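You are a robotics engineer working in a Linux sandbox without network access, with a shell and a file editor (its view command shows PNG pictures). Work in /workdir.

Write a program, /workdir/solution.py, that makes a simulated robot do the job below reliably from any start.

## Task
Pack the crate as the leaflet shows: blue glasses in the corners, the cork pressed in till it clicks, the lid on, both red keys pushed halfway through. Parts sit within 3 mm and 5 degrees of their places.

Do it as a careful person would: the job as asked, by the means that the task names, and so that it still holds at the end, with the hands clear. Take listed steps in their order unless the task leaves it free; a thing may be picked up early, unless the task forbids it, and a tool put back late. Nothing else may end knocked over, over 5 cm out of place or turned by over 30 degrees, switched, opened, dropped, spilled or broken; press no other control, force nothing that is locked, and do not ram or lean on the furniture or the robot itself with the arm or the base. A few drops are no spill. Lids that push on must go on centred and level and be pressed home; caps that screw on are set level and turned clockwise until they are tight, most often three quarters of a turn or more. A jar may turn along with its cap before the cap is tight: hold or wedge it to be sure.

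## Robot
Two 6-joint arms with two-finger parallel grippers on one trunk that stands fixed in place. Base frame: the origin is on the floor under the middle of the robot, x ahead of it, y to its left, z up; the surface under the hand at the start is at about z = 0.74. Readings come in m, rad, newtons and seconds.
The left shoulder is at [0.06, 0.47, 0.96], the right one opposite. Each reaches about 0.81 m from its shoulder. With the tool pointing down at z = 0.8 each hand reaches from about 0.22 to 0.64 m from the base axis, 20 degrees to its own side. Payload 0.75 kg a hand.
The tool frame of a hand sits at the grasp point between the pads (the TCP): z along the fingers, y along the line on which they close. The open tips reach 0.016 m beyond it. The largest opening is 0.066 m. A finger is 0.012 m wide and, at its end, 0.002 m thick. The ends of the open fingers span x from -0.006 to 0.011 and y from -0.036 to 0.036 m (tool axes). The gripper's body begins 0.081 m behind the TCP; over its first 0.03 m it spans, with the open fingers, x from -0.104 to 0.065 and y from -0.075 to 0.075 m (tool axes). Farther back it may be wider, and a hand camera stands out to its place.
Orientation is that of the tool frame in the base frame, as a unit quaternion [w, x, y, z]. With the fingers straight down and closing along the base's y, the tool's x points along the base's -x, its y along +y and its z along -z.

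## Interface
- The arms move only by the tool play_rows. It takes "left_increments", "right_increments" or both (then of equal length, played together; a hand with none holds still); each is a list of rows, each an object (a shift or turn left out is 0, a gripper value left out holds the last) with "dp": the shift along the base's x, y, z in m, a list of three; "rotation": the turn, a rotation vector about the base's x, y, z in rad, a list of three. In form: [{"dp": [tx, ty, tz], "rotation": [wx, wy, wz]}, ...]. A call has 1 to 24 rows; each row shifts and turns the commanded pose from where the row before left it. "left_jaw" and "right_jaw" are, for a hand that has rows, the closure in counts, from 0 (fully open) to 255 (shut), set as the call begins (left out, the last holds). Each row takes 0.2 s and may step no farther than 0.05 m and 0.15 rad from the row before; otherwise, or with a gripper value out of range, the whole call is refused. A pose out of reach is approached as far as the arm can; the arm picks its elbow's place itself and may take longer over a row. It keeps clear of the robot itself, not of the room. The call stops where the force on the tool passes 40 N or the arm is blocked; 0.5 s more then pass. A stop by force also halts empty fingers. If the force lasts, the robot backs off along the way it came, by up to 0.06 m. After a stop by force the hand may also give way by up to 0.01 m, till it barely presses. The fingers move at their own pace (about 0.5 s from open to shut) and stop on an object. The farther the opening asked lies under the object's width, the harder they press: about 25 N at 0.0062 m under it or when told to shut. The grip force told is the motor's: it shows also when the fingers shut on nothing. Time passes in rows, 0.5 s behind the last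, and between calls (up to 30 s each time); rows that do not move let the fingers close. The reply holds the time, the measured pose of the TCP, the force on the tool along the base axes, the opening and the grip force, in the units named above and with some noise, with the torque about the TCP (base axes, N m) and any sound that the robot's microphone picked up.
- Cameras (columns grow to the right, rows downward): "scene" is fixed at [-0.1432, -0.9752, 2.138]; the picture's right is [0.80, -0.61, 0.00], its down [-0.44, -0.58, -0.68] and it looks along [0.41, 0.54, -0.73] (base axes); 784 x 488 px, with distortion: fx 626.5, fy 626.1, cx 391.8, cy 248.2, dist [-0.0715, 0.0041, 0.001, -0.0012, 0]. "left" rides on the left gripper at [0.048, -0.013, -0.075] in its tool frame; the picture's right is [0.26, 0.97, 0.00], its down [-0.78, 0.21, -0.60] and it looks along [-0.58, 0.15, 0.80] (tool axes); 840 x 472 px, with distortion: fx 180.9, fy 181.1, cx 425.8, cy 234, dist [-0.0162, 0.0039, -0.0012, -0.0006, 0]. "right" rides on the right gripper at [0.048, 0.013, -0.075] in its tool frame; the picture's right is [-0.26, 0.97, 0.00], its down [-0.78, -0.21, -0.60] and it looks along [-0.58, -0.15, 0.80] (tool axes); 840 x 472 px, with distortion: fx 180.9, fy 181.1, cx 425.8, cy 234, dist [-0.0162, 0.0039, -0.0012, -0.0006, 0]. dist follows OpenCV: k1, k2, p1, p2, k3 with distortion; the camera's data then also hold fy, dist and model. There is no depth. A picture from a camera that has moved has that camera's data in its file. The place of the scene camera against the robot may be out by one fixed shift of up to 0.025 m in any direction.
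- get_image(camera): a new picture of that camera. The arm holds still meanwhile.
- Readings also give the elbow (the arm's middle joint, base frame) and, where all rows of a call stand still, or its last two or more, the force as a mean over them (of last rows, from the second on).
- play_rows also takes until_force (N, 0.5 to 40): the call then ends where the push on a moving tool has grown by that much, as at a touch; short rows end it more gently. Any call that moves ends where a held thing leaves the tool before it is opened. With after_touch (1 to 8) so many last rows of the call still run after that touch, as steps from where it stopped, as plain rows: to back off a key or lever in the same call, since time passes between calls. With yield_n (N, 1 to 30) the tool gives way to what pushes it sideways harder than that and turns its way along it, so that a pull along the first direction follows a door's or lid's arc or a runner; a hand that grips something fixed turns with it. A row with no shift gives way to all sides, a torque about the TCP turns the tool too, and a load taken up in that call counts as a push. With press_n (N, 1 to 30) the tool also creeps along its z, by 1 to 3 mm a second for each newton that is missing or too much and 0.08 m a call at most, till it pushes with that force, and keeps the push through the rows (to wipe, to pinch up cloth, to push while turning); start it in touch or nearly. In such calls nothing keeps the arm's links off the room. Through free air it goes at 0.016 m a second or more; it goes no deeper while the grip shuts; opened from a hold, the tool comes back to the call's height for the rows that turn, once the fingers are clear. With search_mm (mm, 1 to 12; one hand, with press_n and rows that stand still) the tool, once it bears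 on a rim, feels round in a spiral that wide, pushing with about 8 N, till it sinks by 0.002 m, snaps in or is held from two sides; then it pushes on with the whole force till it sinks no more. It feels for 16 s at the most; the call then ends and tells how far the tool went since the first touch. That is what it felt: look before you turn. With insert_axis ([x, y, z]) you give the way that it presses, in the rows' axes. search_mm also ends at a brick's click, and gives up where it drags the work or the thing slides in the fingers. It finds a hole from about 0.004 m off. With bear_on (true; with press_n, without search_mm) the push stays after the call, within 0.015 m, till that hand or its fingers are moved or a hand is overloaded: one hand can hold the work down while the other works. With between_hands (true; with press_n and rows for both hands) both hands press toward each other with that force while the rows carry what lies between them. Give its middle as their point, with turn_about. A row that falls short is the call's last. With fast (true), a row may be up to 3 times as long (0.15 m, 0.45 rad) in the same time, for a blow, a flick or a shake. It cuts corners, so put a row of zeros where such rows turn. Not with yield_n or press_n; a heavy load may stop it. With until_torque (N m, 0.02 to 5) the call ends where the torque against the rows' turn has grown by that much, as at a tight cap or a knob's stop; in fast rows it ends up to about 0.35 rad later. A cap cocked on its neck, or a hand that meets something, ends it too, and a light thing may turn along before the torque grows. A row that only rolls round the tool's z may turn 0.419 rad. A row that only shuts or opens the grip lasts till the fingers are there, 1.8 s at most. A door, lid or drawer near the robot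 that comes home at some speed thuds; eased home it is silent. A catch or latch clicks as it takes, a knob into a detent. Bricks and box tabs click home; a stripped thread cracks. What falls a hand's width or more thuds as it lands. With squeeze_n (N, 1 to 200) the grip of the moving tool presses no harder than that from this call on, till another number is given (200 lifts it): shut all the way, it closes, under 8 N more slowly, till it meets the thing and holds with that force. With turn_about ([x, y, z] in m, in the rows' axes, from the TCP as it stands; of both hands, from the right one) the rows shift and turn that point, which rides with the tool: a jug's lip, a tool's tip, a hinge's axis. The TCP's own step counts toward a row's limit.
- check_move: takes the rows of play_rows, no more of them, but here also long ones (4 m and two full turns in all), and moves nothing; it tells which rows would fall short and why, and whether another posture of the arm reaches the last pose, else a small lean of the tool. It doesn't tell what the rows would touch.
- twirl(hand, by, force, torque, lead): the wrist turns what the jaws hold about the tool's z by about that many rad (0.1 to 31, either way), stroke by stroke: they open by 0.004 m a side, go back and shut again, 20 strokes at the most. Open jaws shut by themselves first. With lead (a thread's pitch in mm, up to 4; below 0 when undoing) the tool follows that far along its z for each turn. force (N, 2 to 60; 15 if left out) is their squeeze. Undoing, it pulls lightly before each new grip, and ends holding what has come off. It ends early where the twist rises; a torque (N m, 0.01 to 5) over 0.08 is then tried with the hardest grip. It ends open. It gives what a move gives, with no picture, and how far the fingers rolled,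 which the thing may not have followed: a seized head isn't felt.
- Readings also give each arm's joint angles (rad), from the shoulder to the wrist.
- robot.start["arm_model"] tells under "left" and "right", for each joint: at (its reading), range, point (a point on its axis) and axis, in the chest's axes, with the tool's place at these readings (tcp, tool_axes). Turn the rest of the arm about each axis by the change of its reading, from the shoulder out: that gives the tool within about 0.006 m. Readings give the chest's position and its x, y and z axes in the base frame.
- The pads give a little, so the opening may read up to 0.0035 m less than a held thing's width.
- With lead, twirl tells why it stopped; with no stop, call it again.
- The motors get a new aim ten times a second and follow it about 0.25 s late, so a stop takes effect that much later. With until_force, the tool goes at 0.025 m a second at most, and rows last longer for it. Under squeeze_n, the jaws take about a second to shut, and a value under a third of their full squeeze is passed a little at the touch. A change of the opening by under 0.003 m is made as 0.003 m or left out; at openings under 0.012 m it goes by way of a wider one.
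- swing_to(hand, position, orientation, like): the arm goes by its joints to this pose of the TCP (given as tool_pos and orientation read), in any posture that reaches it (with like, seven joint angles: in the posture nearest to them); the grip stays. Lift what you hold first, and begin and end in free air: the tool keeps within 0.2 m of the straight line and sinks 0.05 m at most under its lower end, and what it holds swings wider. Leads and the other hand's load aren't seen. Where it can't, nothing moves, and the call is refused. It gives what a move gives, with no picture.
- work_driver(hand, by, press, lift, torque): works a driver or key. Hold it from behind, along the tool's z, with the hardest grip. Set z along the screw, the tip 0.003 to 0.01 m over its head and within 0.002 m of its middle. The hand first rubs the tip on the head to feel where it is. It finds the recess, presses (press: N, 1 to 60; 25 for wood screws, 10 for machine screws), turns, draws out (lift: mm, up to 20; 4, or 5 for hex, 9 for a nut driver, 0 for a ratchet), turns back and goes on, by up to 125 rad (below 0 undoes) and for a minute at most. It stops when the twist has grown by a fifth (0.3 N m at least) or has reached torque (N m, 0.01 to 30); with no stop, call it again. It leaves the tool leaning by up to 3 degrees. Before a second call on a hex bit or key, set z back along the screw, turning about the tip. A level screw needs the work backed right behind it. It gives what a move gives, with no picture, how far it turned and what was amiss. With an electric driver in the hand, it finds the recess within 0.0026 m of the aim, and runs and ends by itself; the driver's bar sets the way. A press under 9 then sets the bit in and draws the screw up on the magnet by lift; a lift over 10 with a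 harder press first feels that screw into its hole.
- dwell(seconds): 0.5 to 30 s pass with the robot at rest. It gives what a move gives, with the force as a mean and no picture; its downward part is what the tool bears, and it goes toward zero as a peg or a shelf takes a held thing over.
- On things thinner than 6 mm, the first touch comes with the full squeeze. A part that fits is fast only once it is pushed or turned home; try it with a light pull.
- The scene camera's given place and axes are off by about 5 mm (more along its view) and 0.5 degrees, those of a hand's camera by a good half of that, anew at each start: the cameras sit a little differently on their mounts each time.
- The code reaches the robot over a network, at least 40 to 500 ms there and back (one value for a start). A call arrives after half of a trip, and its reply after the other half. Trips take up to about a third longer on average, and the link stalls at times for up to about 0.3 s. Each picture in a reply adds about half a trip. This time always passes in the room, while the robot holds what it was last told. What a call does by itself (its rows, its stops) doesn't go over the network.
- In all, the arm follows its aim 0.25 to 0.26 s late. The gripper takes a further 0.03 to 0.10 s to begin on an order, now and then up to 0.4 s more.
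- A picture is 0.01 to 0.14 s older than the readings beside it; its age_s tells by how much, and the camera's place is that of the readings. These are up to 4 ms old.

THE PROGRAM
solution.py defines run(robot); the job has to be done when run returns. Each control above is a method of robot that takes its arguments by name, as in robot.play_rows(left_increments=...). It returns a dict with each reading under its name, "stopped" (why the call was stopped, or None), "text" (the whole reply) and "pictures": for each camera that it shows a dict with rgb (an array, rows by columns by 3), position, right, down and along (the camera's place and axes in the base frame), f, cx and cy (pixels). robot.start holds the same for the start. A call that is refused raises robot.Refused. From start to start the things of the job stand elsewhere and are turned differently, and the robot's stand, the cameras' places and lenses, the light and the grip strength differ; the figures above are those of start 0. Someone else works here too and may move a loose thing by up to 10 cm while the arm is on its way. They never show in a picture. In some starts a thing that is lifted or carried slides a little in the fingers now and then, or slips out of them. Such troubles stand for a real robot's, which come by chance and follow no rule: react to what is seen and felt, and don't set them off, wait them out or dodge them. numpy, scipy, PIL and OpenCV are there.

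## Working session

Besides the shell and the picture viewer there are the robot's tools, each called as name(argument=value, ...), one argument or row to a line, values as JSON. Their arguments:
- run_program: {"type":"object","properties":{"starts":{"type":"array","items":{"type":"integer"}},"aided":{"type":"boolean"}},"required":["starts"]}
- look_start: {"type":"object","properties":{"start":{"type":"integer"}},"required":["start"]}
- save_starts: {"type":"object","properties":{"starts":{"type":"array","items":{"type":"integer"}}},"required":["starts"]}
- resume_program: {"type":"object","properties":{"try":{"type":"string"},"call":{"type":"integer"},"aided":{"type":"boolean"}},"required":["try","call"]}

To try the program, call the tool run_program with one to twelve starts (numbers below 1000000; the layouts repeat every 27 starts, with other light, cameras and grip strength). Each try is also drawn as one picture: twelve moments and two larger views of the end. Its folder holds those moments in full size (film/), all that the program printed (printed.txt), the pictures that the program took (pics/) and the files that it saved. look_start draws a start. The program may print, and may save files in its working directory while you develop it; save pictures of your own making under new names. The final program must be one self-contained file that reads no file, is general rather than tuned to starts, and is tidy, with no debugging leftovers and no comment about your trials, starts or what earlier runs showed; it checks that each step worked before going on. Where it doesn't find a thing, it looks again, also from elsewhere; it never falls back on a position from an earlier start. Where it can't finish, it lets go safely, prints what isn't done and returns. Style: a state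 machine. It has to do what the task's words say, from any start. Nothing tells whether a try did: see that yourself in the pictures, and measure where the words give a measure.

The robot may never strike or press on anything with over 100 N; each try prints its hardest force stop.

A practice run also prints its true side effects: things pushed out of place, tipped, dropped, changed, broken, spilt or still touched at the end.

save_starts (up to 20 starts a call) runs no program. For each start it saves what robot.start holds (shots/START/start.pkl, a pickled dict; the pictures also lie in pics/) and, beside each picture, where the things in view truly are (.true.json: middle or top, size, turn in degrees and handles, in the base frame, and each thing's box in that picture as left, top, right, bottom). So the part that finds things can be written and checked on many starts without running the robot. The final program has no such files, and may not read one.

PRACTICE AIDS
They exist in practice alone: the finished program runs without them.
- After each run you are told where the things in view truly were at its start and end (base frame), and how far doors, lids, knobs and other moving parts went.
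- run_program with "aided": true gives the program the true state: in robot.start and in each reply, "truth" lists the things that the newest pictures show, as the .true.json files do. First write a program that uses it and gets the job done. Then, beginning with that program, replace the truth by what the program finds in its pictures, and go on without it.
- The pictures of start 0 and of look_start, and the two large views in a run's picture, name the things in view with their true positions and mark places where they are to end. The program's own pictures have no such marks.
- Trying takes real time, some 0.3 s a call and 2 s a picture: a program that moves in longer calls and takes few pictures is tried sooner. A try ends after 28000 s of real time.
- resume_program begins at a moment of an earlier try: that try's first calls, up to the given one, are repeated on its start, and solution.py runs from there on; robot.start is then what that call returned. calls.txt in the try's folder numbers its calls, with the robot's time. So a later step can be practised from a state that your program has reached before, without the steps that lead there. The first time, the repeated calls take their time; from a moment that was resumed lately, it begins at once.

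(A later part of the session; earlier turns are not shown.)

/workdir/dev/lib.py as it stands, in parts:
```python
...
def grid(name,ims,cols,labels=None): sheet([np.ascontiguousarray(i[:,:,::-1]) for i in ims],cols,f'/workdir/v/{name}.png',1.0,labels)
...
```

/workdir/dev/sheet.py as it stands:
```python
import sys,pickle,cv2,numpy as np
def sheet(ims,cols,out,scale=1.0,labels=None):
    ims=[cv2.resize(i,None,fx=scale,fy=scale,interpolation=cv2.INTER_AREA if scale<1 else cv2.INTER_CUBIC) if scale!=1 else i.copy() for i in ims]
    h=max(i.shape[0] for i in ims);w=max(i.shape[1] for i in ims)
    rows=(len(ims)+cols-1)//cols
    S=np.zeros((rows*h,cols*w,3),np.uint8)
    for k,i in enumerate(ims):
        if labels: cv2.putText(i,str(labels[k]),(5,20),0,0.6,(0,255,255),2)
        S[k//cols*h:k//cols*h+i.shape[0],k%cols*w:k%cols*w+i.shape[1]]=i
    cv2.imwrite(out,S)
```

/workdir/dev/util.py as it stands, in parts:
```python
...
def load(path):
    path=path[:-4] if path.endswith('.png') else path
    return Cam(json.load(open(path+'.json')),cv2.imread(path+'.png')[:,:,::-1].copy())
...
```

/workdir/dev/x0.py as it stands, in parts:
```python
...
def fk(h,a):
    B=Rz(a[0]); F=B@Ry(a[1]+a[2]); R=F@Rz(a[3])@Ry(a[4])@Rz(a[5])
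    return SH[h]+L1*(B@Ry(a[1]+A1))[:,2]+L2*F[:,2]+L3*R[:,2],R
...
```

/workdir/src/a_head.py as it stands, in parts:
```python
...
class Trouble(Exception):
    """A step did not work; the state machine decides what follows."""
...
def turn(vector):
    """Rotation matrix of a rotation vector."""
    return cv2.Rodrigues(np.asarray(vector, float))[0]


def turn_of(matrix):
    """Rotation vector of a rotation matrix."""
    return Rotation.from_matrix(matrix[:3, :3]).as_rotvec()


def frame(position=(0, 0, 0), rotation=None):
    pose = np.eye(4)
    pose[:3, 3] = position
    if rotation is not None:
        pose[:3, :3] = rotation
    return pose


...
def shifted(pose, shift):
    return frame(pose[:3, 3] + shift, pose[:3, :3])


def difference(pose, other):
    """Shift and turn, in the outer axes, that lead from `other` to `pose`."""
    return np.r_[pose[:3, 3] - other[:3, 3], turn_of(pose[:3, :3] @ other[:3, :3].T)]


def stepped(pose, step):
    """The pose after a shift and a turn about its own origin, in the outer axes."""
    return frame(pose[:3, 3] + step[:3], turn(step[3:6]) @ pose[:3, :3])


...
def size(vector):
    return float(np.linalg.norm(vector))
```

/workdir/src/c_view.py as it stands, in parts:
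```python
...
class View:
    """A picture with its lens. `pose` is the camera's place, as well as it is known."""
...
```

```bash
cd /workdir; cat dev/lib.py dev/util.py dev/x0.py dev/t1.py dev/t3.py dev/t4.py; cat solution.py
```

```text
import glob
for _f in sorted(glob.glob('/workdir/src/*.py')): exec(compile(open(_f).read(),_f,'exec'),globals())
import pickle,json,os,time
from util import zoom,save,lastrun
from sheet import sheet
def loadview(path):
    path=path[:-4] if path.endswith('.png') else path
    d=json.load(open(path+'.json')); d['rgb']=cv2.imread(path+'.png')[:,:,::-1].copy(); return View(d)
def overlay(view,parts,s=3,crop=None,gamma=.7,pad=20,maxw=None):
    pts=[]
    for shape,seen,*o in parts:
        t=Trace(view,shape,seen,o[0] if o else (),spacing=3)
        if t.count: pts.append(view.project(apply(seen,t.points)))
    P=np.concatenate(pts) if pts else np.array([[420.,230]])
    if crop is None:
        a=np.maximum(P.min(0)-pad,0).astype(int); b=np.minimum(P.max(0)+pad,view.limits+1).astype(int); crop=(*a,*b)
    if maxw: s=min(maxw/(crop[2]-crop[0]),maxw*.75/(crop[3]-crop[1]))
    im=zoom((view.colour.clip(0,1)*255),*crop,s,gamma,0)
    for k,p in enumerate(pts):
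        for q in p: cv2.circle(im,tuple(np.round(((q-crop[:2]+.5)*s-.5)*16).astype(int)),14,[(255,0,255),(0,255,255),(0,255,0),(255,255,0),(255,255,255)][k%5],-1,cv2.LINE_AA,4)
    return im
def grid(name,ims,cols,labels=None): sheet([np.ascontiguousarray(i[:,:,::-1]) for i in ims],cols,f'/workdir/v/{name}.png',1.0,labels)
def fitdims(build,D,items,free=None,reaches=(4,3,2,2),mk=lambda a:Shape(*a),psp=None):
    """items: list of [view,seen]; refines seen and dims jointly"""
    D=dict(D); free=free or list(D); psp=np.r_[[.005]*3,[3*DEG]*3] if psp is None else psp
    for reach in reaches:
        S=mk(build(**D)); Sd=[mk(build(**{**D,k:D[k]+.05})) for k in free]
        H=np.eye(len(free))/3.**2; g=np.zeros(len(free)); sup=[]
        for it in items:
            v,seen=it[:2]; oth=it[2] if len(it)>2 else ()
            f=Fit(lambda x:[(v,S,seen@nudge(x),oth)],psp).refine((reach,)); seen=it[1]=seen@nudge(f.x); sup.append(f.support)
            t=Trace(v,S,seen,oth,spacing=3)
            if t.count<5: continue
            t.search(seen,reach); gap,w=t.pull(np.zeros(t.count),max(.7,reach/2.5)); eye=inverse(seen)[:3,3]
            Jp=np.array([t.offsets(seen@nudge(e*1e-5))/1e-5 for e in np.eye(6)]).T
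            Jd=[]
            for s in Sd:
                E=s.outline(eye); P=E[t.index,0]+t.share[:,None]*(E[t.index,1]-E[t.index,0])
                Jd.append(((v.project(apply(seen,P))-t.origin)*t.normal).sum(1)/.05)
            J=np.c_[Jp,np.array(Jd).T]; A=J.T@(J*w[:,None]); b=J.T@(w*gap); A[:6,:6]+=np.diag(1/psp**2)
            K=A[6:,:6]@np.linalg.inv(A[:6,:6]); H+=A[6:,6:]-K@A[:6,6:]; g+=b[6:]-K@b[:6]
        d=np.linalg.solve(H,g)
        for k,e in zip(free,d): D[k]=round(float(D[k]+e),2)
        print(reach,round(np.mean(sup),3),{k:D[k] for k in free})
    print('sd',dict(zip(free,np.sqrt(np.diag(np.linalg.inv(H))).round(2).tolist())))
    return D
import json,pickle,cv2,numpy as np,glob,os
from scipy.spatial.transform import Rotation as Rot
np.set_printoptions(precision=4,suppress=True,linewidth=160)
class Cam:
    def __init__(s,d,rgb=None):
        s.d=d; s.p=np.array(d['position'],float)
        R=np.array([d['right'],d['down'],d['along']],float).T
        u,_,v=np.linalg.svd(R); s.R=u@v
        s.K=np.array([[d['f'],0,d['cx']],[0,d.get('fy',d['f']),d['cy']],[0,0,1.]]); s.dist=np.array(d['dist'],float)
        s.rgb=d.get('rgb') if rgb is None else rgb
    def proj(s,P):
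        P=np.atleast_2d(np.array(P,float)); c=(P-s.p)@s.R
        return cv2.projectPoints(c,np.zeros(3),np.zeros(3),s.K,s.dist)[0][:,0]
    def ray(s,uv):
        uv=np.atleast_2d(np.array(uv,float))
        n=cv2.undistortPointsIter(uv[:,None],s.K,s.dist,None,None,(3,50,1e-9))[:,0]
        return np.c_[n,np.ones(len(n))]@s.R.T
    def onz(s,uv,z):
        r=s.ray(uv); return s.p+r*((z-s.p[2])/r[:,2:3])
def load(path):
    path=path[:-4] if path.endswith('.png') else path
    return Cam(json.load(open(path+'.json')),cv2.imread(path+'.png')[:,:,::-1].copy())
def save(name,rgb,scale=1):
    if scale!=1: rgb=cv2.resize(rgb,None,fx=scale,fy=scale,interpolation=cv2.INTER_CUBIC)
    cv2.imwrite('/workdir/v/'+name+'.png',rgb[:,:,::-1])
def lastrun(): return sorted(glob.glob('/workdir/runs/*'),key=os.path.getmtime)[-1]
def zoom(rgb,x0,y0,x1,y1,s,gamma=1.0,grid=20):
    i=(255*(rgb[y0:y1,x0:x1]/255.)**gamma).astype(np.uint8)
    i=cv2.resize(i,None,fx=s,fy=s,interpolation=cv2.INTER_CUBIC)
    if grid:
        for x in range(-(-x0//grid)*grid,x1,grid):
            X=int((x-x0+.5)*s); cv2.putText(i,str(x),(X-12,12),0,.38,(255,255,0),1)
            for y in range(-(-y0//grid)*grid,y1,grid): cv2.circle(i,(X,int((y-y0+.5)*s)),1,(0,255,255),-1)
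        for y in range(-(-y0//grid)*grid,y1,grid): cv2.putText(i,str(y),(0,int((y-y0+.5)*s)+4),0,.38,(255,255,0),1)
    return i
# exploration helpers
import numpy as np,time
from scipy.spatial.transform import Rotation as Rot
np.set_printoptions(precision=4,suppress=True,linewidth=160)
def qR(q): return Rot.from_quat([q[1],q[2],q[3],q[0]]).as_matrix()
def rv(R): return Rot.from_matrix(R).as_rotvec()
def Rv(v): return Rot.from_rotvec(v).as_matrix()
DOWN=np.diag([-1.,1,-1])
def ori(head,lean=0,roll=0):
    return Rv([0,0,np.radians(head)])@Rv([0,-np.radians(lean),0])@DOWN@Rv([0,0,np.radians(roll)])
SH={'left':np.array([.06,.47,.96]),'right':np.array([.06,-.47,.96])}
def heading(h,p): return np.degrees(np.arctan2(p[1]-SH[h][1],p[0]-SH[h][0]))
class X:
    def __init__(s,robot): s.r=robot; s.last=robot.start
    def pose(s,h): return np.array(s.last[h+'_tool_pos']),qR(s.last[h+'_orientation'])
    def rows(s,h,dp,w,n,**k):
        while n>0:
            m=min(n,24)
            s.last=s.r.play_rows(**{h+'_increments':[{'dp':list(map(float,dp)),'rotation':list(map(float,w))}]*m},**k); n-=m
            if s.last['stopped']: print('STOP',s.last['stopped']); break
    def by(s,h,d,w=(0,0,0),step=.03,**k):
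        d=np.array(d,float);w=np.array(w,float)
        n=int(max(1,np.ceil(np.linalg.norm(d)/step),np.ceil(np.linalg.norm(w)/.13)))
        s.rows(h,d/n,w/n,n,**k)
    def go(s,h,p,R,it=1,step=.03,**k):
        for i in range(it):
            p0,R0=s.pose(h); s.by(h,np.array(p)-p0,rv(R@R0.T),step,**k)
        p0,R0=s.pose(h); return p0-p,np.degrees(rv(R0@R.T))
    def jaw(s,h,j,n=3,**k): s.rows(h,[0,0,0],[0,0,0],n,**{h+'_jaw':j},**k)
    def pic(s,c,note=''):
        r=s.r.get_image(camera=c)
        if c!='scene': print('pic',c,note,s.last[c+'_tool_pos'],s.last[c+'_joint angles'])
        return r
L1,A1,L2,L3=0.30594,0.19740,0.3,0.1997
def Rz(a): c,s=np.cos(a),np.sin(a); return np.array([[c,-s,0],[s,c,0],[0,0,1.]])
def Ry(a): c,s=np.cos(a),np.sin(a); return np.array([[c,0,s],[0,1.,0],[-s,0,c]])
def fk(h,a):
    B=Rz(a[0]); F=B@Ry(a[1]+a[2]); R=F@Rz(a[3])@Ry(a[4])@Rz(a[5])
    return SH[h]+L1*(B@Ry(a[1]+A1))[:,2]+L2*F[:,2]+L3*R[:,2],R
def ik(h,p,R,lim=0.6059):
    w=np.array(p)-L3*R[:,2]-SH[h]; d=np.linalg.norm(w)
    if d>lim: return None
    ps=np.arctan2(w[1],w[0]); e=np.arctan2(np.hypot(w[0],w[1]),w[2])
    q2=e-np.arccos(np.clip((L1**2+d*d-L2**2)/(2*L1*d),-1,1))-A1
    f=e+np.arccos(np.clip((L2**2+d*d-L1**2)/(2*L2*d),-1,1))
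    M=(Rz(ps)@Ry(f)).T@R
    return np.array([ps,q2,f-q2,np.arctan2(M[1,2],M[0,2]),np.arccos(np.clip(M[2,2],-1,1)),np.arctan2(M[2,1],-M[2,0])])
def lowest(p,R):
    pts=np.array([[0,.036,.016],[0,-.036,.016],[.07,.075,-.081],[.07,-.075,-.081],[-.104,.075,-.081],[-.104,-.075,-.081],[.06,0,-.06]])
    return (p+pts@R.T)[:,2].min()
def lookat(T,R,d,fwd=0.15):
    v=np.array([-fwd,0,1.]); v/=np.linalg.norm(v)
    return np.array(T)-R@(np.array([.048,0,-.075])+d*v)
from lib import *
FINGER=Shape([[(11,0,16),(2,0,15),(11,2.5,16),(2,2.5,15),(22,5,-38),(22,25,-45),(-27,8,-52),(-27,26,-52),(22,8,-72),(22,26,-72),(-20,8,-72),(-20,26,-72)],
 np.r_[[(24+7.5*np.cos(a),y,-52+8*np.sin(a)) for a in np.arange(10)*np.pi/5 for y in (7,26.5)],[(20,5,-38),(20,25,-42)]]])
FINGER2=Shape([c/MM*(1,-1,1) for c in FINGER.corners])
D=dict(h=48,inn=80,fl=6,pw=30,sh=82,tw=15,hw=6.5,h0=88,h1=105,top=116,ch=3,cz=4,g=27.5,gw=2,lead=4)
def crate(h,inn,fl,pw,sh,tw,hw,h0,h1,top,ch,cz,g,gw,lead):
    solids=[box((-90,90),(-90,90),(0,fl))]
    E=loop(rectangle(90,90,h))+loop(rectangle(inn,inn,h))+loop(rectangle(90,90,0))+loop(rectangle(inn,inn,fl))
    for a,b in product((-1,1),(-1,1)):
        E+=[((90*a,90*b,0),(90*a,90*b,h)),((inn*a,inn*b,fl),(inn*a,inn*b,h))]
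        for s in (-gw,gw): E+=[((a*inn,b*g+s,fl+2),(a*inn,b*g+s,h-lead-1)),((b*g+s,a*inn,fl+2),(b*g+s,a*inn,h-lead-1))]
        E+=[((a*pw,b*99,0),(a*pw,b*99,sh)),((a*pw,b*90,h),(a*pw,b*90,sh)),((a*pw,b*90,sh),(a*pw,b*99,sh))]
        for y in (90,99):
            E+=[((a*tw,b*y,sh),(a*pw,b*y,sh)),((a*tw,b*y,sh),(a*tw,b*y,top-cz)),((a*hw,b*y,h0),(a*hw,b*y,h1))]
        E+=[((a*(tw-ch),b*93,top),(a*(tw-ch),b*96,top))]
    for b in (-1,1):
        solids+=[box((-90,90),(b*inn,b*90),(0,h)),box((b*inn,b*90),(-90,90),(0,h)),box((-pw,pw),(b*90,b*99),(0,sh)),box((-tw,tw),(b*90,b*99),(0,h0)),
          box((-tw,-hw),(b*90,b*99),(0,top-cz)),box((tw,hw),(b*90,b*99),(0,top-cz)),np.r_[box((-tw,tw),(b*90,b*99),(h1,top-cz)),box((ch-tw,tw-ch),(b*(90+ch),b*(99-ch)),(top,))]]
        for y in (90,99): E+=[((-hw,b*y,z),(hw,b*y,z)) for z in (h0,h1)]+[((-tw,b*y,top-cz),(tw,b*y,top-cz))]
        for y in (90+ch,99-ch): E+=[((ch-tw,b*y,top),(tw-ch,b*y,top))]
        E+=[((-pw,b*99,0),(pw,b*99,0))]
    return solids,E
CR=Shape(*crate(**D))
def mount(h):
    s=1 if h=='left' else -1
    M=np.array([[s*0.2560,0.96666,0],[-0.7759,s*0.20527,-0.5965],[-0.5765,s*0.1531,0.8026]]).T
    u,_,v=np.linalg.svd(M); return frame((.048,-s*.013,-.075),u@v)
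def mkview(h,pic,w):
    v=View(pic); back=inverse(mount(h))
    v.screens=[(FINGER,back@frame((0,w/2,0))),(FINGER2,back@frame((0,-w/2,0)))]
    return v
def coarse(view,shape,seen,pivot,spread,rng,n=1500,keep=40):
    t=Trace(view,shape,seen,spacing=9)
    X=rng.normal(size=(2*n,6))*spread
    for blur,shr in ((5,.3),(3,.15),(2,.07),(1.2,0)):
        P=np.tile(np.eye(4),(len(X),1,1)); P[:,:3,:3]=Rotation.from_rotvec(X[:,3:]).as_matrix(); P[:,:3,3]=X[:,:3]+pivot-P[:,:3,:3]@pivot
        sc=t.scores(P@seen,blur); o=np.argsort(-sc)[:keep]; best=X[o]
        X=np.r_[best,best[rng.integers(keep,size=n)]+rng.normal(size=(n,6))*spread*shr]
    return best,sc[o]
if __name__=='__main__':
  rng=np.random.default_rng(0); out={}; ims=[]
  for s in (6,1,13):
    T,L=pickle.load(open(f'/workdir/runs/006_start{s}/log.pkl','rb'))
    C=flat(*T[0]['centre'][:2],yaw=(T[0]['yaw']+90)*DEG)
    for k,(h,kind,r,pic) in enumerate(L):
        if kind!='crate': continue
        t0=time.time()
        v=mkview(h,pic,r[h+'_grip_width']); seen=inverse(v.pose)@C; piv=inverse(mount(h))[:3,3]
        sp=np.r_[[.007]*3,[3*DEG]*3]
        X,sc=coarse(v,CR,seen,piv,sp,rng)
        pose=lambda x:frame(piv)@nudge(x)@frame(-piv)@seen
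        f=max((Fit(lambda x:[(v,CR,pose(x),())],sp*2,x0).refine((8,4,3)) for x0 in X[[0,3,10]]),key=lambda f:f.support)
        print(s,k,h,round(sc[0],2),round(f.support,2),f.count,(mount(h)[:3,:3]@f.x[:3]/MM).round(1),(mount(h)[:3,:3]@f.x[3:]/DEG).round(1),round(time.time()-t0,2))
        out[s,k]=(pose(f.x),f.support)
        if k in (4,11,22,27): ims.append(overlay(v,[(CR,pose(f.x))],maxw=470))
  grid('a',ims,4); pickle.dump(out,open('/workdir/dev/poses1.pkl','wb'))
from t1 import *
import x0
P=pickle.load(open('poses2.pkl','rb'))
def torques(h,a,m=(1.,1.,1.)):
    # horizontal lever arms (unit masses) for gravity torque on each joint
    B=x0.Rz(a[0]); F=B@x0.Ry(a[1]+a[2]); R=F@x0.Rz(a[3])@x0.Ry(a[4])@x0.Rz(a[5])
    e=x0.L1*(B@x0.Ry(a[1]+x0.A1))[:,2]; w=e+x0.L2*F[:,2]; g=w+.08*R[:,2]
    ax=[EZ,B[:,1],B[:,1],F[:,2],(F@x0.Rz(a[3]))[:,1],R[:,2]]; pt=[0*e,0*e,e,w,w,w]
    ms=[(e*.7,.8,1),((e+w)/2,.8,2),(g,.9,5)]
    return np.array([sum(np.cross(c-pt[j],[0,0,-9.8*m])@ax[j] for c,m,l in ms if l>=j) for j in range(6)])
for s in (6,1,13):
    T,L=pickle.load(open(f'/workdir/runs/006_start{s}/log.pkl','rb'))
    for h in HANDS:
        obs=[]
        for k,(hh,kind,r,pic) in enumerate(L):
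            if kind=='crate' and hh==h:
                tool=View(pic).pose@inverse(mount(h)); a=x0.ik(h,tool[:3,3],tool[:3,:3],1); obs.append((a,P[s,k][0],torques(h,a)))
        for mode in (0,1):
          def res(x):
            C=flat(T[0]['centre'][0],T[0]['centre'][1],yaw=(T[0]['yaw']+90)*DEG); r=[]
            for a,seen,tq in obs:
                p,R=x0.fk(h,a+x[:6]+x[12:18]*tq*mode); p=p+x[18:21]
                d=difference(C@inverse(seen)@inverse(mount(h)@nudge(x[6:12])),frame(p,R)); r+=[*(d[:3]/.0005),*(d[3:]/(.2*DEG))]
            return np.r_[r,x[:6]/(3*DEG),x[6:9]/.002,x[9:12]/(.3*DEG),x[12:18]/(2*DEG),x[18:21]/.01]
          o=least_squares(res,np.zeros(21),x_scale=.01); r=o.fun[:72].reshape(12,6)
          print(s,h,mode,'rms mm',(r[:,:3].std(0)*.5).round(2),'deg',(r[:,3:].std(0)*.2).round(2),'off',(o.x[:6]/DEG).round(1),'cam',(o.x[6:9]/MM).round(1),(o.x[9:12]/DEG).round(1),'k',(o.x[12:18]/DEG).round(1),'sh',(o.x[18:]/MM).round(1))
from t1 import *
import x0
for s in (6,1):
    T,L=pickle.load(open(f'/workdir/runs/006_start{s}/log.pkl','rb'))
    for h in HANDS:
        sg=np.array([-1,1,1,-1,1,-1]) if h=='left' else 1
        d=[];e=[]
        for hh,kind,r,pic in L:
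            if hh!=h: continue
            q=np.delete(r[h+'_joint angles'],2)*sg; p,R=x0.fk(h,q); d.append(np.array(r[h+'_tool_pos'])-p); e.append((View(pic).pose@inverse(mount(h)))[:3,3]-p)
        print(s,h,'read-fk',(np.mean(d,0)/MM).round(1),(np.std(d,0)/MM).round(2),'cam-fk',(np.mean(e,0)/MM).round(1),(np.std(e,0)/MM).round(2))
V=np.array([(10.8,0,15.3),(2.1,0,14.6),(-24.5,6.6,-48),(21.3,5.3,-38.5),(10.8,2,15.3),(21.3,23,-38.5),(4.3,1.75,-2.8),(-14.8,7,-55.7),(12,6.1,-43.4),(15,7.1,-55.7),
  (20.8,8.1,-59.5),(20.8,8.1,-70.5),(20.8,26.3,-59.5),(20.8,26.3,-70.5),(-18,8.1,-60),(-18,8.1,-70.5),(13.7,8.05,-62.1),(1.7,8.05,-62.1),(-10.3,8.05,-62.1)],float)
def fedges(V):
    E=[(V[a],V[b]) for a,b in ((0,1),(1,2),(4,5),(6,7),(6,8),(7,9),(10,11),(12,13),(14,15))]
    for k in (16,17,18): E+=loop([V[k]+(1.15*np.cos(a),0,1.15*np.sin(a)) for a in np.arange(6)*np.pi/3])
    return np.array(E)
KN=np.array([(23.5+5*np.cos(a),y,-53+5*np.sin(a)) for a in np.arange(10)*np.pi/5 for y in (8,26)])
def fshape(V,w):
    E=fedges(V)+(0,w*500,0); S=[KN+(0,w*500,0),box((-17,20),(8.6+w*500,26+w*500),(-70,-60))]
    return Shape(S+[x*(1,-1,1) for x in S],np.r_[E,E*(1,-1,1)])
if __name__=='__main__':
  groups=[]
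  for s in (6,1,13):
    T,L=pickle.load(open(f'/workdir/runs/006_start{s}/log.pkl','rb'))
    for h in HANDS: groups.append([h,np.zeros(6),[(View(p),r[h+'_grip_width']) for hh,k,r,p in L if hh==h][:6]])
  for s in range(40):
    d=pickle.load(open(f'/workdir/shots/{s}/start.pkl','rb'))
    for h in HANDS: groups.append([h,np.zeros(6),[(View(d['pictures'][h]),d[h+'_grip_width'])]])
  sp=np.r_[[.002]*3,[.25*DEG]*3]; V0=V.copy(); n=V.size
  for reach in (5,4,3,2,2,2):
    H=np.eye(n)/1.5**2; g=-(V-V0).ravel()/1.5**2; sup=[]
    for G in groups:
        h,x,vs=G; sh=[fshape(V,w) for v,w in vs]; pose=lambda x:inverse(mount(h)@nudge(x))
        f=Fit(lambda x:[(v,S,pose(x),()) for (v,w),S in zip(vs,sh)],sp,x).refine((16,8,reach) if reach==5 else (reach,)); G[1]=x=f.x; sup.append(f.support)
        if f.support<.45: continue
        A=np.zeros((n+6,n+6)); b=np.zeros(n+6); A[:6,:6]=np.diag(1/sp**2); b[:6]=-x/sp**2
        for (v,w),S in zip(vs,sh):
            t=Trace(v,S,pose(x)); t.search(pose(x),reach); gap,wt=t.pull(np.zeros(t.count),max(.7,reach/2.5))
            J=[t.offsets(pose(x+e*1e-5))/1e-5 for e in np.eye(6)]
            for e in np.eye(n):
                E=(fedges(V+e.reshape(-1,3)*.02)+(0,w*500,0))*MM; E=np.r_[E,E*(1,-1,1)]; P=E[t.index,0]+t.share[:,None]*(E[t.index,1]-E[t.index,0])
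                J.append(((v.project(apply(pose(x),P))-t.origin)*t.normal).sum(1)/.02)
            J=np.array(J).T; A+=J.T@(J*wt[:,None]); b+=J.T@(wt*gap)
        K=A[6:,:6]@np.linalg.inv(A[:6,:6]); H+=A[6:,6:]-K@A[:6,6:]; g+=b[6:]-K@b[:6]
    V=V+np.linalg.solve(H,g).reshape(-1,3); print(reach,np.percentile(sup,[0,10,50,90]).round(2))
  print(V.round(2).tolist())
  for h in HANDS:
    X=np.array([G[1] for G in groups if G[0]==h]); print(h,(X.mean(0)*np.r_[[1e3]*3,[1/DEG]*3]).round(2),(X.std(0)*np.r_[[1e3]*3,[1/DEG]*3]).round(2))
  for G in groups[:6]: print(G[0],(G[1]*np.r_[[1e3]*3,[1/DEG]*3]).round(2))
  ims=[overlay(v,[(fshape(V,w),inverse(mount(G[0])@nudge(G[1])))],crop=(100,150,780,472),s=1.35) for G in (groups[0],groups[5]) for v,w in G[2][:2]]
  grid('a',ims,2)
import sys,pickle; sys.path.insert(0,'/workdir/dev')
from x0 import *
def run(robot):
    x=X(robot); T={}
    for t in robot.start['truth']: T.setdefault(t['name'],[]).append(t)
    rng=np.random.default_rng(2); log=[]; fr=[]
    home={'left':[.3,.4,1.02],'right':[.3,-.4,1.02]}
    for h in home: x.go(h,home[h],ori(0))
    h='left'
    def jrows(qs,tag):
        nonlocal cmd
        rows=[]
        for q in qs:
            p0,R0=fk(h,cmd); p,R=fk(h,q); rows.append({'dp':(p-p0).tolist(),'rotation':rv(R@R0.T).tolist()}); cmd=q
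        x.last=robot.play_rows(**{h+'_increments':rows}); fr.append((tag,cmd.copy(),x.last))
    for p,R in (([.36,.05,.93],ori(-57,5)),([.35,.3,.9],ori(0,0))):
        cmd=ik(h,p,R); q=Rot.from_matrix(R).as_quat()
        x.last=robot.swing_to(hand=h,position=p,orientation=[q[3],q[0],q[1],q[2]]); fr.append(('swing',cmd.copy(),x.last))
        jrows([cmd+.025,cmd+.05],'big')
        for k in range(12): jrows([cmd-.003],'dn')
        for k in range(10): jrows([cmd+.003],'up')
        jrows([cmd]*10,'wait'); jrows([cmd]*20,'wait')
        for amp in (.02,.012):
            for sg in (1,-1):
                jrows([cmd+sg*.02,cmd+sg*.04],'big')
                jrows([cmd+amp*(1-k/8)*(-1)**(k+1)*sg for k in range(8) for _ in range(2)]+[cmd],'dither')
        for sg in (1,-1):
            jrows([cmd+sg*.005*k for k in range(1,11)],'slow'); jrows([cmd]*3,'wait')
    def tour(h,name,Tg,n,dr,zmin,lr=(0,35),rr=70,hr=40):
        k=0
        for tries in range(3000):
            R=ori(heading(h,Tg)+rng.uniform(-hr,hr),rng.uniform(*lr),rng.uniform(-rr,rr))
            p=lookat(Tg,R,rng.uniform(*dr),rng.uniform(.0,.45)); a=ik(h,p,R,.59)
            if a is None or lowest(p,R)<zmin or a[4]<.4 or abs(a[5])>2.7: continue
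            if zmin<.87 and np.abs(p[:2]-C[:2]).max()<.2: continue
            if zmin<.87: x.by(h,[0,0,.04]); x.go(h,p+[0,0,.04],R)
            x.go(h,p,R); x.by(h,[0,0,0]); r=robot.get_image(camera=h); log.append((h,name,x.last,r['pictures'][h])); k+=1
            if k==n: break
    C=np.array(T['plywood crate'][0]['centre']); C[2]=.78
    x.go(h,[.35,.25,.97],ori(0))
    tour(h,'crate',C,8,(.15,.28),.885)
    tour(h,'rack',np.array(T['card divider'][1]['centre']),7,(.15,.25),.84)
    tour(h,'flask',np.array(T['green flask'][0]['centre']),6,(.13,.2),.825,(-10,45),120)
    x.go(h,home[h],ori(0)); h='right'
    tour(h,'crate',C,6,(.2,.3),.895)
    tour(h,'glass',np.array(T['orange cordial glass'][2]['centre'])+[.03,0,.01],7,(.13,.24),.845,(-10,40),120)
    tour(h,'lid',np.array(T['crate lid'][0]['centre']),6,(.16,.28),.845,(10,50))
    x.go(h,home[h],ori(0))
    pickle.dump((robot.start['truth'],log,fr),open('log.pkl','wb'))
```

View /workdir/start0/pics/000_scene.png

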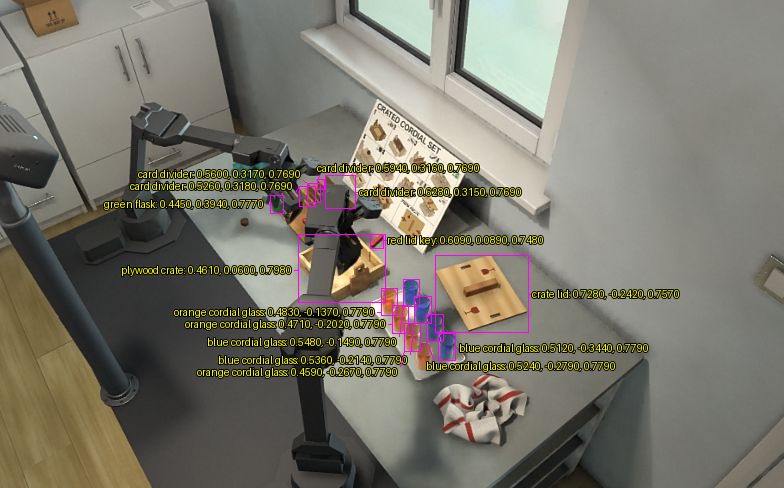

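View /workdir/start0/pics/000_left.png

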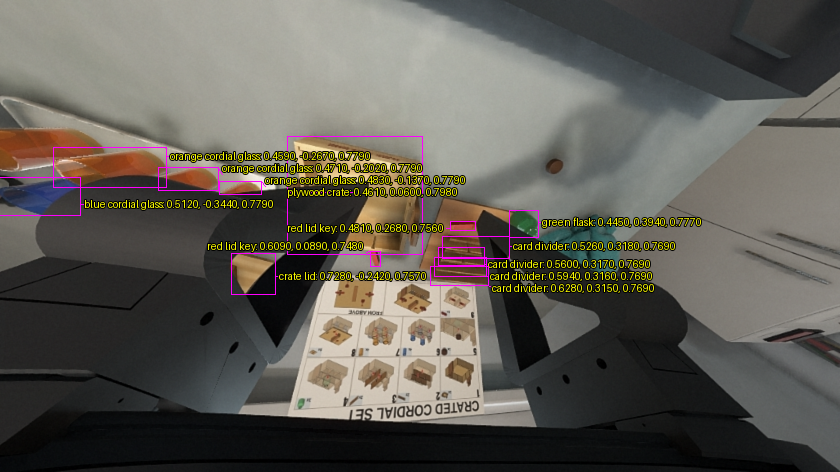

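```bash
cd /workdir/dev; cat t5.py; cat > t6.py <<'E'
from lib import *
import x0
def jac(h,a):
    p,R=x0.fk(h,a); T=frame(p,R)
    return np.array([difference(frame(*x0.fk(h,a+e*1e-6)),T)/1e-6 for e in np.eye(6)]).T
for s in (15,11):
    T,L,fr=pickle.load(open(f'/workdir/runs/007_start{s}/log.pkl','rb'))
    h='left'; sg=np.array([-1,1,1,-1,1,-1])
    n=len(fr)//2
    for part in (fr[:n],fr[n:]):
        E=[];Q=[]
        for tag,c,r in part:
            q=np.delete(r[h+'_joint angles'],2)*sg; W=np.r_[r[h+'_force'],r[h+'_wrist_torque']]
            E.append(c-q); Q.append(jac(h,q).T@W)
        E=np.array(E);Q=np.array(Q)
        print(s,q.round(2))
        for j in range(6):
            k,b=np.polyfit(E[:,j],Q[:,j],1); print('  ',j,'K',round(-k,1),'zero lag',round(-b/k*1e3,1),'res',round((Q[:,j]-k*E[:,j]-b).std(),3),'range',(np.percentile(E[:,j],[0,10,90,100])*1e3).round(1))
print(json.dumps(T)[:2500])
E
python t6.py
```

```text
from t1 import *
import x0
sg=np.array([-1,1,1,-1,1,-1])
for s in (15,11):
    T,L,fr=pickle.load(open(f'/workdir/runs/007_start{s}/log.pkl','rb'))
    for k,(tag,cmd,r) in enumerate(fr):
        q=x0.ik('left',r['left_tool_pos'],x0.qR(r['left_orientation']),1); qj=np.delete(r['left_joint angles'],2)*sg
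        if (s==15 and k<38) or (tag in('swing','wait','dither','slow') and (s==15 or k<38) and False) or (k%38 in (0,13,23,27,29,34,36) and k>=38 and s==15) or (s==11 and k in (13,23,27,29)): print(s,tag,((cmd-qj)*1000).round(0).astype(int),((cmd-q)*1000).round(1),r['left_force'],r['time'])
    for h in HANDS:
        d=np.array([difference(View(p).pose@inverse(mount(h)),frame(r[h+'_tool_pos'],x0.qR(r[h+'_orientation']))) for hh,k,r,p in L if hh==h])
        R=[x0.qR(r[h+'_orientation']) for hh,k,r,p in L if hh==h]; dt=np.array([a.T@b[:3] for a,b in zip(R,d)])
        print(h,'world',(d[:,:3].mean(0)/MM).round(1),(d[:,:3].std(0)/MM).round(2),'tool',(dt.mean(0)/MM).round(1),(dt.std(0)/MM).round(2),(d[:,3:].std(0)/DEG).round(2))
15 [-0.9   0.62  1.29  0.04  1.33  0.09]
   0 K 48.8 zero lag -1.1 res 0.219 range [-5. -3.  3.  5.]
   1 K 26.1 zero lag -19.3 res 0.441 range [-46.2 -44.2  -6.9  -3.2]
   2 K 57.4 zero lag -1.3 res 0.538 range [-16.5 -15.5   4.5   6.5]
   3 K 14.0 zero lag -0.2 res 0.108 range [-5.2 -2.5  2.8  5.8]
   4 K 41.3 zero lag -0.1 res 0.296 range [-9.9 -6.9  4.7 11.1]
   5 K 2.1 zero lag 0.9 res 0.017 range [-7.2 -4.5  4.1  6.8]
15 [-0.48  0.14  2.1   0.05  1.07 -0.48]
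   0 K 16.9 zero lag -1.0 res 0.131 range [-8.2 -4.2  3.1  5.8]
   1 K 32.4 zero lag -16.4 res 0.238 range [-32.8 -30.8  -1.8   0.2]
   2 K 50.7 zero lag -6.0 res 0.279 range [-14.8 -12.8   5.5  13.2]
   3 K 15.7 zero lag 1.5 res 0.091 range [-6.  -3.3  5.   7. ]
   4 K 9.8 zero lag -7.7 res 0.154 range [-9.8 -7.1  5.2  6.2]
   5 K 3.0 zero lag -1.9 res 0.028 range [-12.2  -7.5   2.1   2.8]
11 [-0.91  0.62  1.29  0.04  1.33  0.09]
   0 K 17.0 zero lag 3.6 res 0.233 range [-3.  -3.   3.3  5. ]
   1 K 23.2 zero lag -23.1 res 0.371 range [-48.2 -42.1  -5.9  -4.2]
   2 K 58.7 zero lag -3.5 res 0.483 range [-17.5 -11.5   4.5   7.5]
   3 K 11.2 zero lag 2.0 res 0.093 range [-4.2 -2.2  3.8  4.8]
   4 K 42.4 zero lag -2.2 res 0.298 range [-10.9  -7.2   3.1   6.1]
   5 K 0.7 zero lag -14.7 res 0.02 range [-4.2 -2.2  4.1  5.8]
11 [-0.49  0.14  2.1   0.04  1.07 -0.49]
   0 K 15.4 zero lag 1.3 res 0.146 range [-6.2 -3.5  3.1  5.8]
   1 K 25.2 zero lag -13.8 res 0.222 range [-34.8 -32.7  -1.8   1.2]
   2 K 69.6 zero lag -2.9 res 0.3 range [-12.8 -10.1   4.2   8.2]
   3 K 14.4 zero lag 1.1 res 0.084 range [-7.  -3.3  3.3  6. ]
   4 K 16.8 zero lag -2.8 res 0.23 range [-7.8 -6.1  3.5  8.2]
   5 K 1.9 zero lag 1.1 res 0.021 range [-8.2 -5.2  5.1  8.8]
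[{"name": "plywood crate", "centre": [0.503, 0.035, 0.798], "size": [0.198, 0.18, 0.116], "yaw": -90.0, "tilt": 0, "foot_top_z": [0.74, 0.856]}, {"name": "crate lid", "centre": [0.707, -0.219, 0.757], "size": [0.224, 0.18, 0.034], "yaw": -82.0, "tilt": 0, "foot_top_z": [0.74, 0.774]}, {"name": "card divider", "centre": [0.536, 0.308, 0.769], "size": [0.168, 0.003, 0.042], "yaw": -90.0, "tilt": 0, "foot_top_z": [0.748, 0.79]}, {"name": "card divider", "centre": [0.57, 0.309, 0.769], "size": [0.168, 0.003, 0.042], "yaw": -90.0, "tilt": 0, "foot_top_z": [0.748, 0.79]}, {"name": "card divider", "centre": [0.604, 0.309, 0.769], "size": [0.168, 0.003, 0.042], "yaw": -90.0, "tilt": 180, "foot_top_z": [0.748, 0.79]}, {"name": "card divider", "centre": [0.638, 0.309, 0.769], "size": [0.168, 0.003, 0.042], "yaw": -90.0, "tilt": 180, "foot_top_z": [0.748, 0.79]}, {"name": "green flask", "centre": [0.358, 0.333, 0.769], "size": [0.046, 0.046, 0.058], "yaw": 123.0, "tilt": 0, "foot_top_z": [0.74, 0.798]}, {"name": "red lid key", "centre": [0.313, 0.204, 0.748], "size": [0.054, 0.012, 0.016], "yaw": -144.0, "tilt": 0, "foot_top_z": [0.74, 0.756]}, {"name": "red lid key", "centre": [0.377, 0.085, 0.748], "size": [0.054, 0.012, 0.016], "yaw": -96.0, "tilt": 0, "foot_top_z": [0.74, 0.756]}, {"name": "blue cordial glass", "centre": [0.538, -0.131, 0.779], "size": [0.042, 0.04, 0.07], "yaw": 90.0, "tilt": 0, "foot_top_z": [0.744, 0.814]}, {"name": "blue cordial glass", "centre": [0.538, -0.197, 0.779], "size": [0.042, 0.04, 0.07], "yaw": 90.0, "tilt": 0, "foot_top_z": [0.744, 0.814]}, {"name": "blue cordial glass", "centre": [0.538, -0.263, 0.779], "size": [0.042, 0.04, 0.07], "yaw": 90.0, "tilt": 0, "foot_top_z": [0.744, 0.814]}, {"name": "blue cordial glass", "centre": [0.538, -0.329, 0.779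], "size": [0.042, 0.04, 0.07], "yaw": 90.0, "tilt": 0, "foot_top_z": [0.744, 0.814]}, {"name": "orange cordial glass", "centre": [0.472, -0.131, 0.779], "size": [0.042, 0.04, 0.07], "yaw": 90.0, "tilt": 0, "foot_top_z": [0.744, 0.814]}, {"name": "orange cordial glass", "centre": [0.472, -0.197, 0.779], "size": [0.042, 0.04, 0.07], "yaw": 90.0, "tilt": 0, "foot_top_z": [0.744, 0.814]}, {"name": "orange cordial glass", "centre": [0.472, -0.263, 0.779], "size": [0.042, 0.04, 0.07], "yaw": 90.0, "tilt": 0, "foot_top_z": [0.744, 0.814]}]
```

```bash
cd /workdir/dev; cat > t7.py <<'E'
from lib import *
for s in range(27):
    T={}
    for f in glob.glob(f'/workdir/shots/{s}/**/*.true.json',recursive=True):
        d=json.load(open(f)); d=d['things'] if isinstance(d,dict) else d
        for t in d: T[(t['name'],tuple(t['centre']))]=t
    g=lambda n:[t for t in T.values() if t['name']==n]
    f=lambda t:'(%.2f %5.2f %4d%s)'%(t['centre'][0],t['centre'][1],t['yaw'],' t%d'%t['tilt'] if t.get('tilt',0) not in (0,180) else '')
    d=sorted(g('card divider'),key=lambda t:t['centre'][0])
    print(s,'C',f(g('plywood crate')[0]),'K',*[f(t) for t in g('red lid key')],'F',*[f(t) for t in g('green flask')],'D4',f(d[-1]),'L',f(g('crate lid')[0]))
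E
python t7.py
```

```text
0 C (0.46  0.06  -91) K (0.48  0.27  -78) (0.61  0.09   15) F (0.45  0.39  161) D4 (0.63  0.32  -92) L (0.73 -0.24 -106)
1 C (0.47  0.06  -79) K (0.30  0.26  118) (0.38  0.21  166) F (0.42  0.41   63 t19) D4 (0.63  0.31  -90) L (0.71 -0.22  -80)
2 C (0.48  0.03  -95) K (0.29  0.20  -38) (0.48  0.24  -97) F (0.46  0.41  101) D4 (0.63  0.29  -97) L (0.70 -0.23  -95)
3 C (0.49  0.03  -89) K (0.49  0.28 -113) (0.64  0.11  107) F (0.45  0.42 -147 t21) D4 (0.62  0.29  -91) L (0.73 -0.20 -111)
4 C (0.46  0.04  -87) K (0.43  0.21   83) (0.30  0.22  145) F (0.38  0.33  -84) D4 (0.63  0.28  -98) L (0.72 -0.21  -96)
5 C (0.49  0.02  -87) K (0.37  0.19  104) (0.63  0.14   77) F (0.45  0.36   20) D4 (0.63  0.31  -90) L (0.70 -0.26  -89)
6 C (0.56  0.02  -89) K (0.39  0.13   34) (0.37  0.23  152) F (0.39  0.30   68) D4 (0.68  0.26  -90) L (0.76 -0.27  -90)
7 C (0.51 -0.03  -95) K (0.33  0.08  123) (0.69  0.35   -1) F (0.52  0.34  -83 t15) D4 (0.63  0.21  -90) L (0.70 -0.34  -86)
8 C (0.46  0.07  -92) K (0.36  0.30  149) (0.39  0.21  141) F (0.42  0.39  162 t15) D4 (0.63  0.29  -92) L (0.71 -0.23  -79)
9 C (0.49  0.05  -91) K (0.51  0.19  -44 t16) (0.35  0.19   57) F (0.29  0.34 -144) D4 (0.63  0.31  -90) L (0.72 -0.24  -81)
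10 C (0.52 -0.06  -87) K (0.59  0.07  151 t90) (0.65  0.36   12) F (0.47  0.29 -169) D4 (0.66  0.20  -89) L (0.76 -0.31  -93)
11 C (0.50  0.04  -90) K (0.31  0.20 -144) (0.38  0.09  -96) F (0.36  0.33  123) D4 (0.64  0.31  -90) L (0.71 -0.22  -82)
12 C (0.46  0.07  -89) K (0.61  0.09  -53) (0.43  0.32 -150 t17) F (0.43  0.48   68 t16) D4 (0.63  0.36  -95) L (0.73 -0.17 -112)
13 C (0.54  0.00  -90) K (0.66  0.08   72) (0.38  0.12  110) F (0.49  0.39  133 t14) D4 (0.67  0.26  -91) L (0.75 -0.29  -91)
14 C (0.48  0.07  -90) K (0.66  0.06  -90) (0.44  0.24 -132) F (0.42  0.47  172) D4 (0.63  0.30  -90) L (0.71 -0.23  -95)
15 C (0.47  0.06  -84) K (0.32  0.28   20) (0.63  0.12   32) F (0.33  0.38  167) D4 (0.63  0.31  -90) L (0.71 -0.26  -82)
16 C (0.49  0.12  -90) K (0.33  0.25  -68) (0.64  0.08 -125) F (0.42  0.47  -51 t16) D4 (0.64  0.37  -84) L (0.72 -0.18  -92)
17 C (0.46  0.06 -100) K (0.39  0.26 -172) (0.61  0.17  151 t90) F (0.27  0.32  144) D4 (0.63  0.31  -90) L (0.73 -0.25 -105)
18 C (0.51  0.06  -81) K (0.38  0.13   96) (0.41  0.22   23 t10) F (0.30  0.41  -87) D4 (0.63  0.31  -90) L (0.73 -0.26  -89)
19 C (0.50  0.07  -86) K (0.39  0.23 -103) (0.36 -0.07  115) F (0.47  0.33  121) D4 (0.63  0.31  -88) L (0.71 -0.22  -92)
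20 C (0.46 -0.01  -89) K (0.45  0.14 -145 t17) (0.62 -0.09 -118) F (0.49  0.36   79) D4 (0.63  0.26  -90) L (0.72 -0.29  -96)
21 C (0.49  0.06  -94) K (0.35  0.18   68) (0.40  0.23 -112) F (0.37  0.43 -110) D4 (0.63  0.31  -90) L (0.73 -0.23  -98)
22 C (0.46  0.04  -88) K (0.64  0.09  104) (0.39  0.23   14 t11) F (0.43  0.41  107) D4 (0.61  0.31  -93) L (0.72 -0.23 -102)
23 C (0.50  0.10  -91) K (0.57  0.23   -3) (0.38  0.31 -133) F (0.30  0.38 -128) D4 (0.63  0.36  -90) L (0.71 -0.15  -81)
24 C (0.55  0.01  -86) K (0.43 -0.01  -98) (0.32  0.12 -149) F (0.51  0.39 -167 t18) D4 (0.68  0.26  -90) L (0.76 -0.29  -90)
25 C (0.51  0.09  -98) K (0.39  0.27   58) (0.46  0.30  149) F (0.31  0.43  -29) D4 (0.63  0.36  -90) L (0.70 -0.20  -88)
26 C (0.48  0.11  -78) K (0.39  0.28  -53) (0.34  0.35  -40) F (0.42  0.47   90 t14) D4 (0.63  0.36  -90) L (0.70 -0.20  -99)
```

```bash
cd /workdir; cat > src/e_arm.py <<'E'
# ---------------------------------------------------------------- arms

UPPER_ARM, ELBOW_OFFSET, FOREARM, WRIST = 0.30594, 0.1974, 0.3, 0.1997
JOINT_LOW = np.array([-3.0, -1.7, 0.3, -2.6, 0.3, -2.9])
JOINT_HIGH = np.array([3.0, 1.17, 3.0, 2.6, 2.1, 2.9])
FULL_OPENING = 0.066


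def about_z(angle):
    c, s = np.cos(angle), np.sin(angle)
    return np.array([[c, -s, 0], [s, c, 0], [0, 0, 1]])


def about_y(angle):
    c, s = np.cos(angle), np.sin(angle)
    return np.array([[c, 0, s], [0, 1, 0], [-s, 0, c]])


def pointing(heading, lean=0.0, roll=0.0):
    """Tool axes: fingers down, leaning towards the heading, then rolled about themselves."""
    return about_z(heading) @ about_y(np.pi - lean) @ about_z(roll)


class Arm:
    """One arm. It takes and gives true poses; the motors' readings and soft joints stay inside."""

    def __init__(self, robot, hand):
        self.robot, self.hand = robot, hand
        self.side = 1 if hand == "left" else -1
        self.shoulder = np.array([0.06, 0.47 * self.side, 0.96])
        self.signs = np.array([-1, 1, 1, -1, 1, -1]) if hand == "left" else np.ones(6)
        self.errors = np.zeros(9)
        axes = np.array([[0.256 * self.side, 0.96666, 0], [-0.7759, 0.20527 * self.side, -0.5965], [-0.5765, 0.1531 * self.side, 0.8026]])
        self.mount = frame((0.048, -0.013 * self.side, -0.075), turn(turn_of(axes.T)))
        self.learnt = np.zeros((2, 6))
        self.slack = np.zeros(6)
        self.aim = None
        self.held = None
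        self._read(robot.start)

    # -- kinematics

    def _forward(self, joints):
        waist = about_z(joints[0])
        forearm = waist @ about_y(joints[1] + joints[2])
        axes = forearm @ about_z(joints[3]) @ about_y(joints[4]) @ about_z(joints[5])
        upper = waist @ about_y(joints[1] + ELBOW_OFFSET)[:, 2]
        return frame(self.shoulder + UPPER_ARM * upper + FOREARM * forearm[:, 2] + WRIST * axes[:, 2], axes)

    def _jacobian(self, joints):
        here = self._forward(joints)
        return np.array([difference(self._forward(joints + step), here) for step in np.eye(6) * 1e-5]).T / 1e-5

    def pose_at(self, joints, errors=None):
        """The tool's true pose at these readings; `errors` are joint offsets and the stand's shift."""
        errors = self.errors if errors is None else errors
        return shifted(self._forward(joints + errors[:6]), errors[6:])

    @property
    def pose(self):
        return self.pose_at(self.joints)

    def stretch(self, pose):
        """Distance from the shoulder to the wrist."""
        return size(pose[:3, 3] - WRIST * pose[:3, 2] - self.shoulder - self.errors[6:])

    def solve(self, pose, reach=0.603):
        """The readings at which the tool truly has this pose, or None."""
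        wrist = pose[:3, 3] - WRIST * pose[:3, 2] - self.shoulder - self.errors[6:]
        span = size(wrist)
        if not 0.12 < span < reach:
            return None
        waist, slope = np.arctan2(wrist[1], wrist[0]), np.arccos(wrist[2] / span)
        upper = slope - np.arccos((UPPER_ARM**2 + span**2 - FOREARM**2) / (2 * UPPER_ARM * span)) - ELBOW_OFFSET
        fore = slope + np.arccos((FOREARM**2 + span**2 - UPPER_ARM**2) / (2 * FOREARM * span))
        rest = (about_z(waist) @ about_y(fore)).T @ pose[:3, :3]
        angles = np.arctan2(rest[1, 2], rest[0, 2]), np.arccos(np.clip(rest[2, 2], -1, 1)), np.arctan2(rest[2, 1], -rest[2, 0])
        joints = np.array([waist, upper, fore - upper, *angles]) - self.errors[:6]
        return joints if (joints > JOINT_LOW).all() and (joints < JOINT_HIGH).all() else None

    def heading(self, point):
        return np.arctan2(point[1] - self.shoulder[1], point[0] - self.shoulder[0])

    # -- soft joints

    def _read(self, reply):
        joints = np.delete(reply[self.hand + "_joint angles"], 2) * self.signs
        miss = reply[self.hand + "_tool_pos"] - self._forward(joints)[:3, 3]
        self.joints = joints + np.linalg.pinv(self._jacobian(joints)[:3], 0.05) @ miss
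        self.opening = reply[self.hand + "_grip_width"]
        self.force = np.array(reply[self.hand + "_force"])
        self.reply = reply

    def _lag(self, joints, slack):
        """How far the aim must lead each joint; `slack` is -1 or 1 for a joint that moves that way."""
        forearm = FOREARM * np.sin(joints[1] + joints[2])
        wrist = UPPER_ARM * np.sin(joints[1] + ELBOW_OFFSET) + forearm
        back = np.array([-3, -92 * wrist, -5 - 33 * forearm, -3, -7, -5]) * MM + self.learnt[0]
        ahead = np.array([3, -3, 3, 3, 5, 4]) * MM + self.learnt[1]
        return (back + ahead) / 2 + slack * (ahead - back) / 2

    def _send(self, aims, **options):
        """Plays the aims as rows, split where one would be too long."""
        rows = []
        for aim in aims:
            step = difference(self._forward(aim), self._forward(self.aim))
            count = int(max(size(step[:3]) / 0.049, size(step[3:]) / 0.147)) + 1
            rows += [{"dp": (step[:3] / count).tolist(), "rotation": (step[3:] / count).tolist()}] * count
            self.aim = aim
        for first in range(0, len(rows), 24):
            self._read(self.robot.play_rows(**{self.hand + "_increments": rows[first:first + 24]}, **options))
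            if self.reply["stopped"]:
                self.slack = np.zeros(6)
                self.aim = self.joints + self._lag(self.joints, self.slack)
                raise Trouble(f"the {self.hand} arm was stopped: {self.reply['stopped']}")

    def follow(self, path, free=True):
        """Goes along a list of readings, leading each joint by its lag."""
        before, aims = self.joints, []
        travel = np.zeros(6)
        for joints in path:
            step = joints - before
            travel = np.where(step * travel < 0, 0, travel) + step
            slack = (self.slack + step / 0.0008).clip(-1, 1)
            if not aims and abs(slack - self.slack)[1:3].max() > 0.7:
                aims += [before + self._lag(before, 0.85 * slack)] * 2
            self.slack, before = slack, joints
            aims.append(joints + self._lag(joints, slack))
        self._send(aims + aims[-1:])
        if free:
            miss = np.where(abs(travel) > 0.012, path[-1] - self.joints, 0).clip(-0.02, 0.02)
            self.learnt[(travel > 0).astype(int), np.arange(6)] += 0.6 * miss

    def line(self, pose, pace=0.015, free=True):
        """Moves the tool straight to a pose, by `pace` a row."""
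        here = self.pose
        step = difference(pose, here)
        count = int(max(size(step[:3]) / pace, size(step[3:]) / (5 * pace))) + 1
        path = [self.solve(stepped(here, step * (k + 1) / count), 0.6055) for k in range(count)]
        if any(joints is None for joints in path):
            raise Trouble(f"the {self.hand} arm cannot go straight there")
        self.follow(path, free)

    def sweep(self, start, goal):
        """Readings on the way between two sets of them, eased at both ends."""
        step = difference(self.pose_at(goal), self.pose_at(start))
        count = int(max(size(step[:3]) / 0.028, size(step[3:]) / 0.1, size(goal - start) / 0.13)) + 2
        share = np.arange(1, count + 1) / count
        return list(start + np.outer(share - np.sin(2 * np.pi * share) / 14, goal - start))

    def settle(self, pose, tolerance=0.6 * MM):
        """Creeps onto a nearby pose; the wrist makes up what the big joints cannot resolve."""
        weights = np.array([1, 1, 0.5, 0.05, 0.05, 0.08])
        for _ in range(5):
            miss = difference(pose, self.pose) * weights
            if size(miss) < tolerance:
                return
            slopes = self._jacobian(self.joints + self.errors[:6]) * weights[:, None]
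            step, used = np.linalg.solve(slopes, miss), np.ones(6, bool)
            for least in (np.array([2, 2.5, 3, 0, 0, 0]), np.array([1.5, 2, 2, 1.5, 1.5, 3])):
                used &= abs(step) >= least * MM
                step = np.linalg.pinv(slopes * used) @ miss
            if size(slopes @ step) < tolerance / 2:
                return
            way = np.sign(step) * used
            fresh = self.joints + step + self._lag(self.joints, 0.85 * way)
            aim = np.where(used, np.where(way * self.slack > 0.9, self.aim + step, fresh), self.aim)
            self.slack = np.where(used, way, self.slack)
            self._send([aim] * 2)

    def swing(self, pose):
        """Lets the robot swing the arm through free air, which also makes its aim known."""
        joints = self.solve(pose)
        aim = self._forward(joints)
        quaternion = np.roll(Rotation.from_matrix(aim[:3, :3]).as_quat(), 1)
        like = np.insert(joints * self.signs, 2, 0)
        self._read(self.robot.swing_to(hand=self.hand, position=aim[:3, 3].tolist(), orientation=quaternion.tolist(), like=like.tolist()))
        self.aim, self.slack = joints, np.zeros(6)

    def jaws(self, opening):
        counts = int(np.clip(round(255 * (1 - opening / FULL_OPENING)), 0, 255))
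        self._send([self.aim] * 4, **{self.hand + "_jaw": counts})
E
cat > dev/t8.py <<'E'
from t1 import *
# colour statistics of the kinds in close-ups
ims=[]
T,L,fr=pickle.load(open('/workdir/runs/007_start15/log.pkl','rb'))
for k in (9,16,28,35):
    v=View(L[k][3]); ims.append((v.colour.clip(0,1)*255).astype(np.uint8)[:330,100:740])
grid('a',ims,2)
E
cd dev; python t8.py
```

```text
(no output)
```

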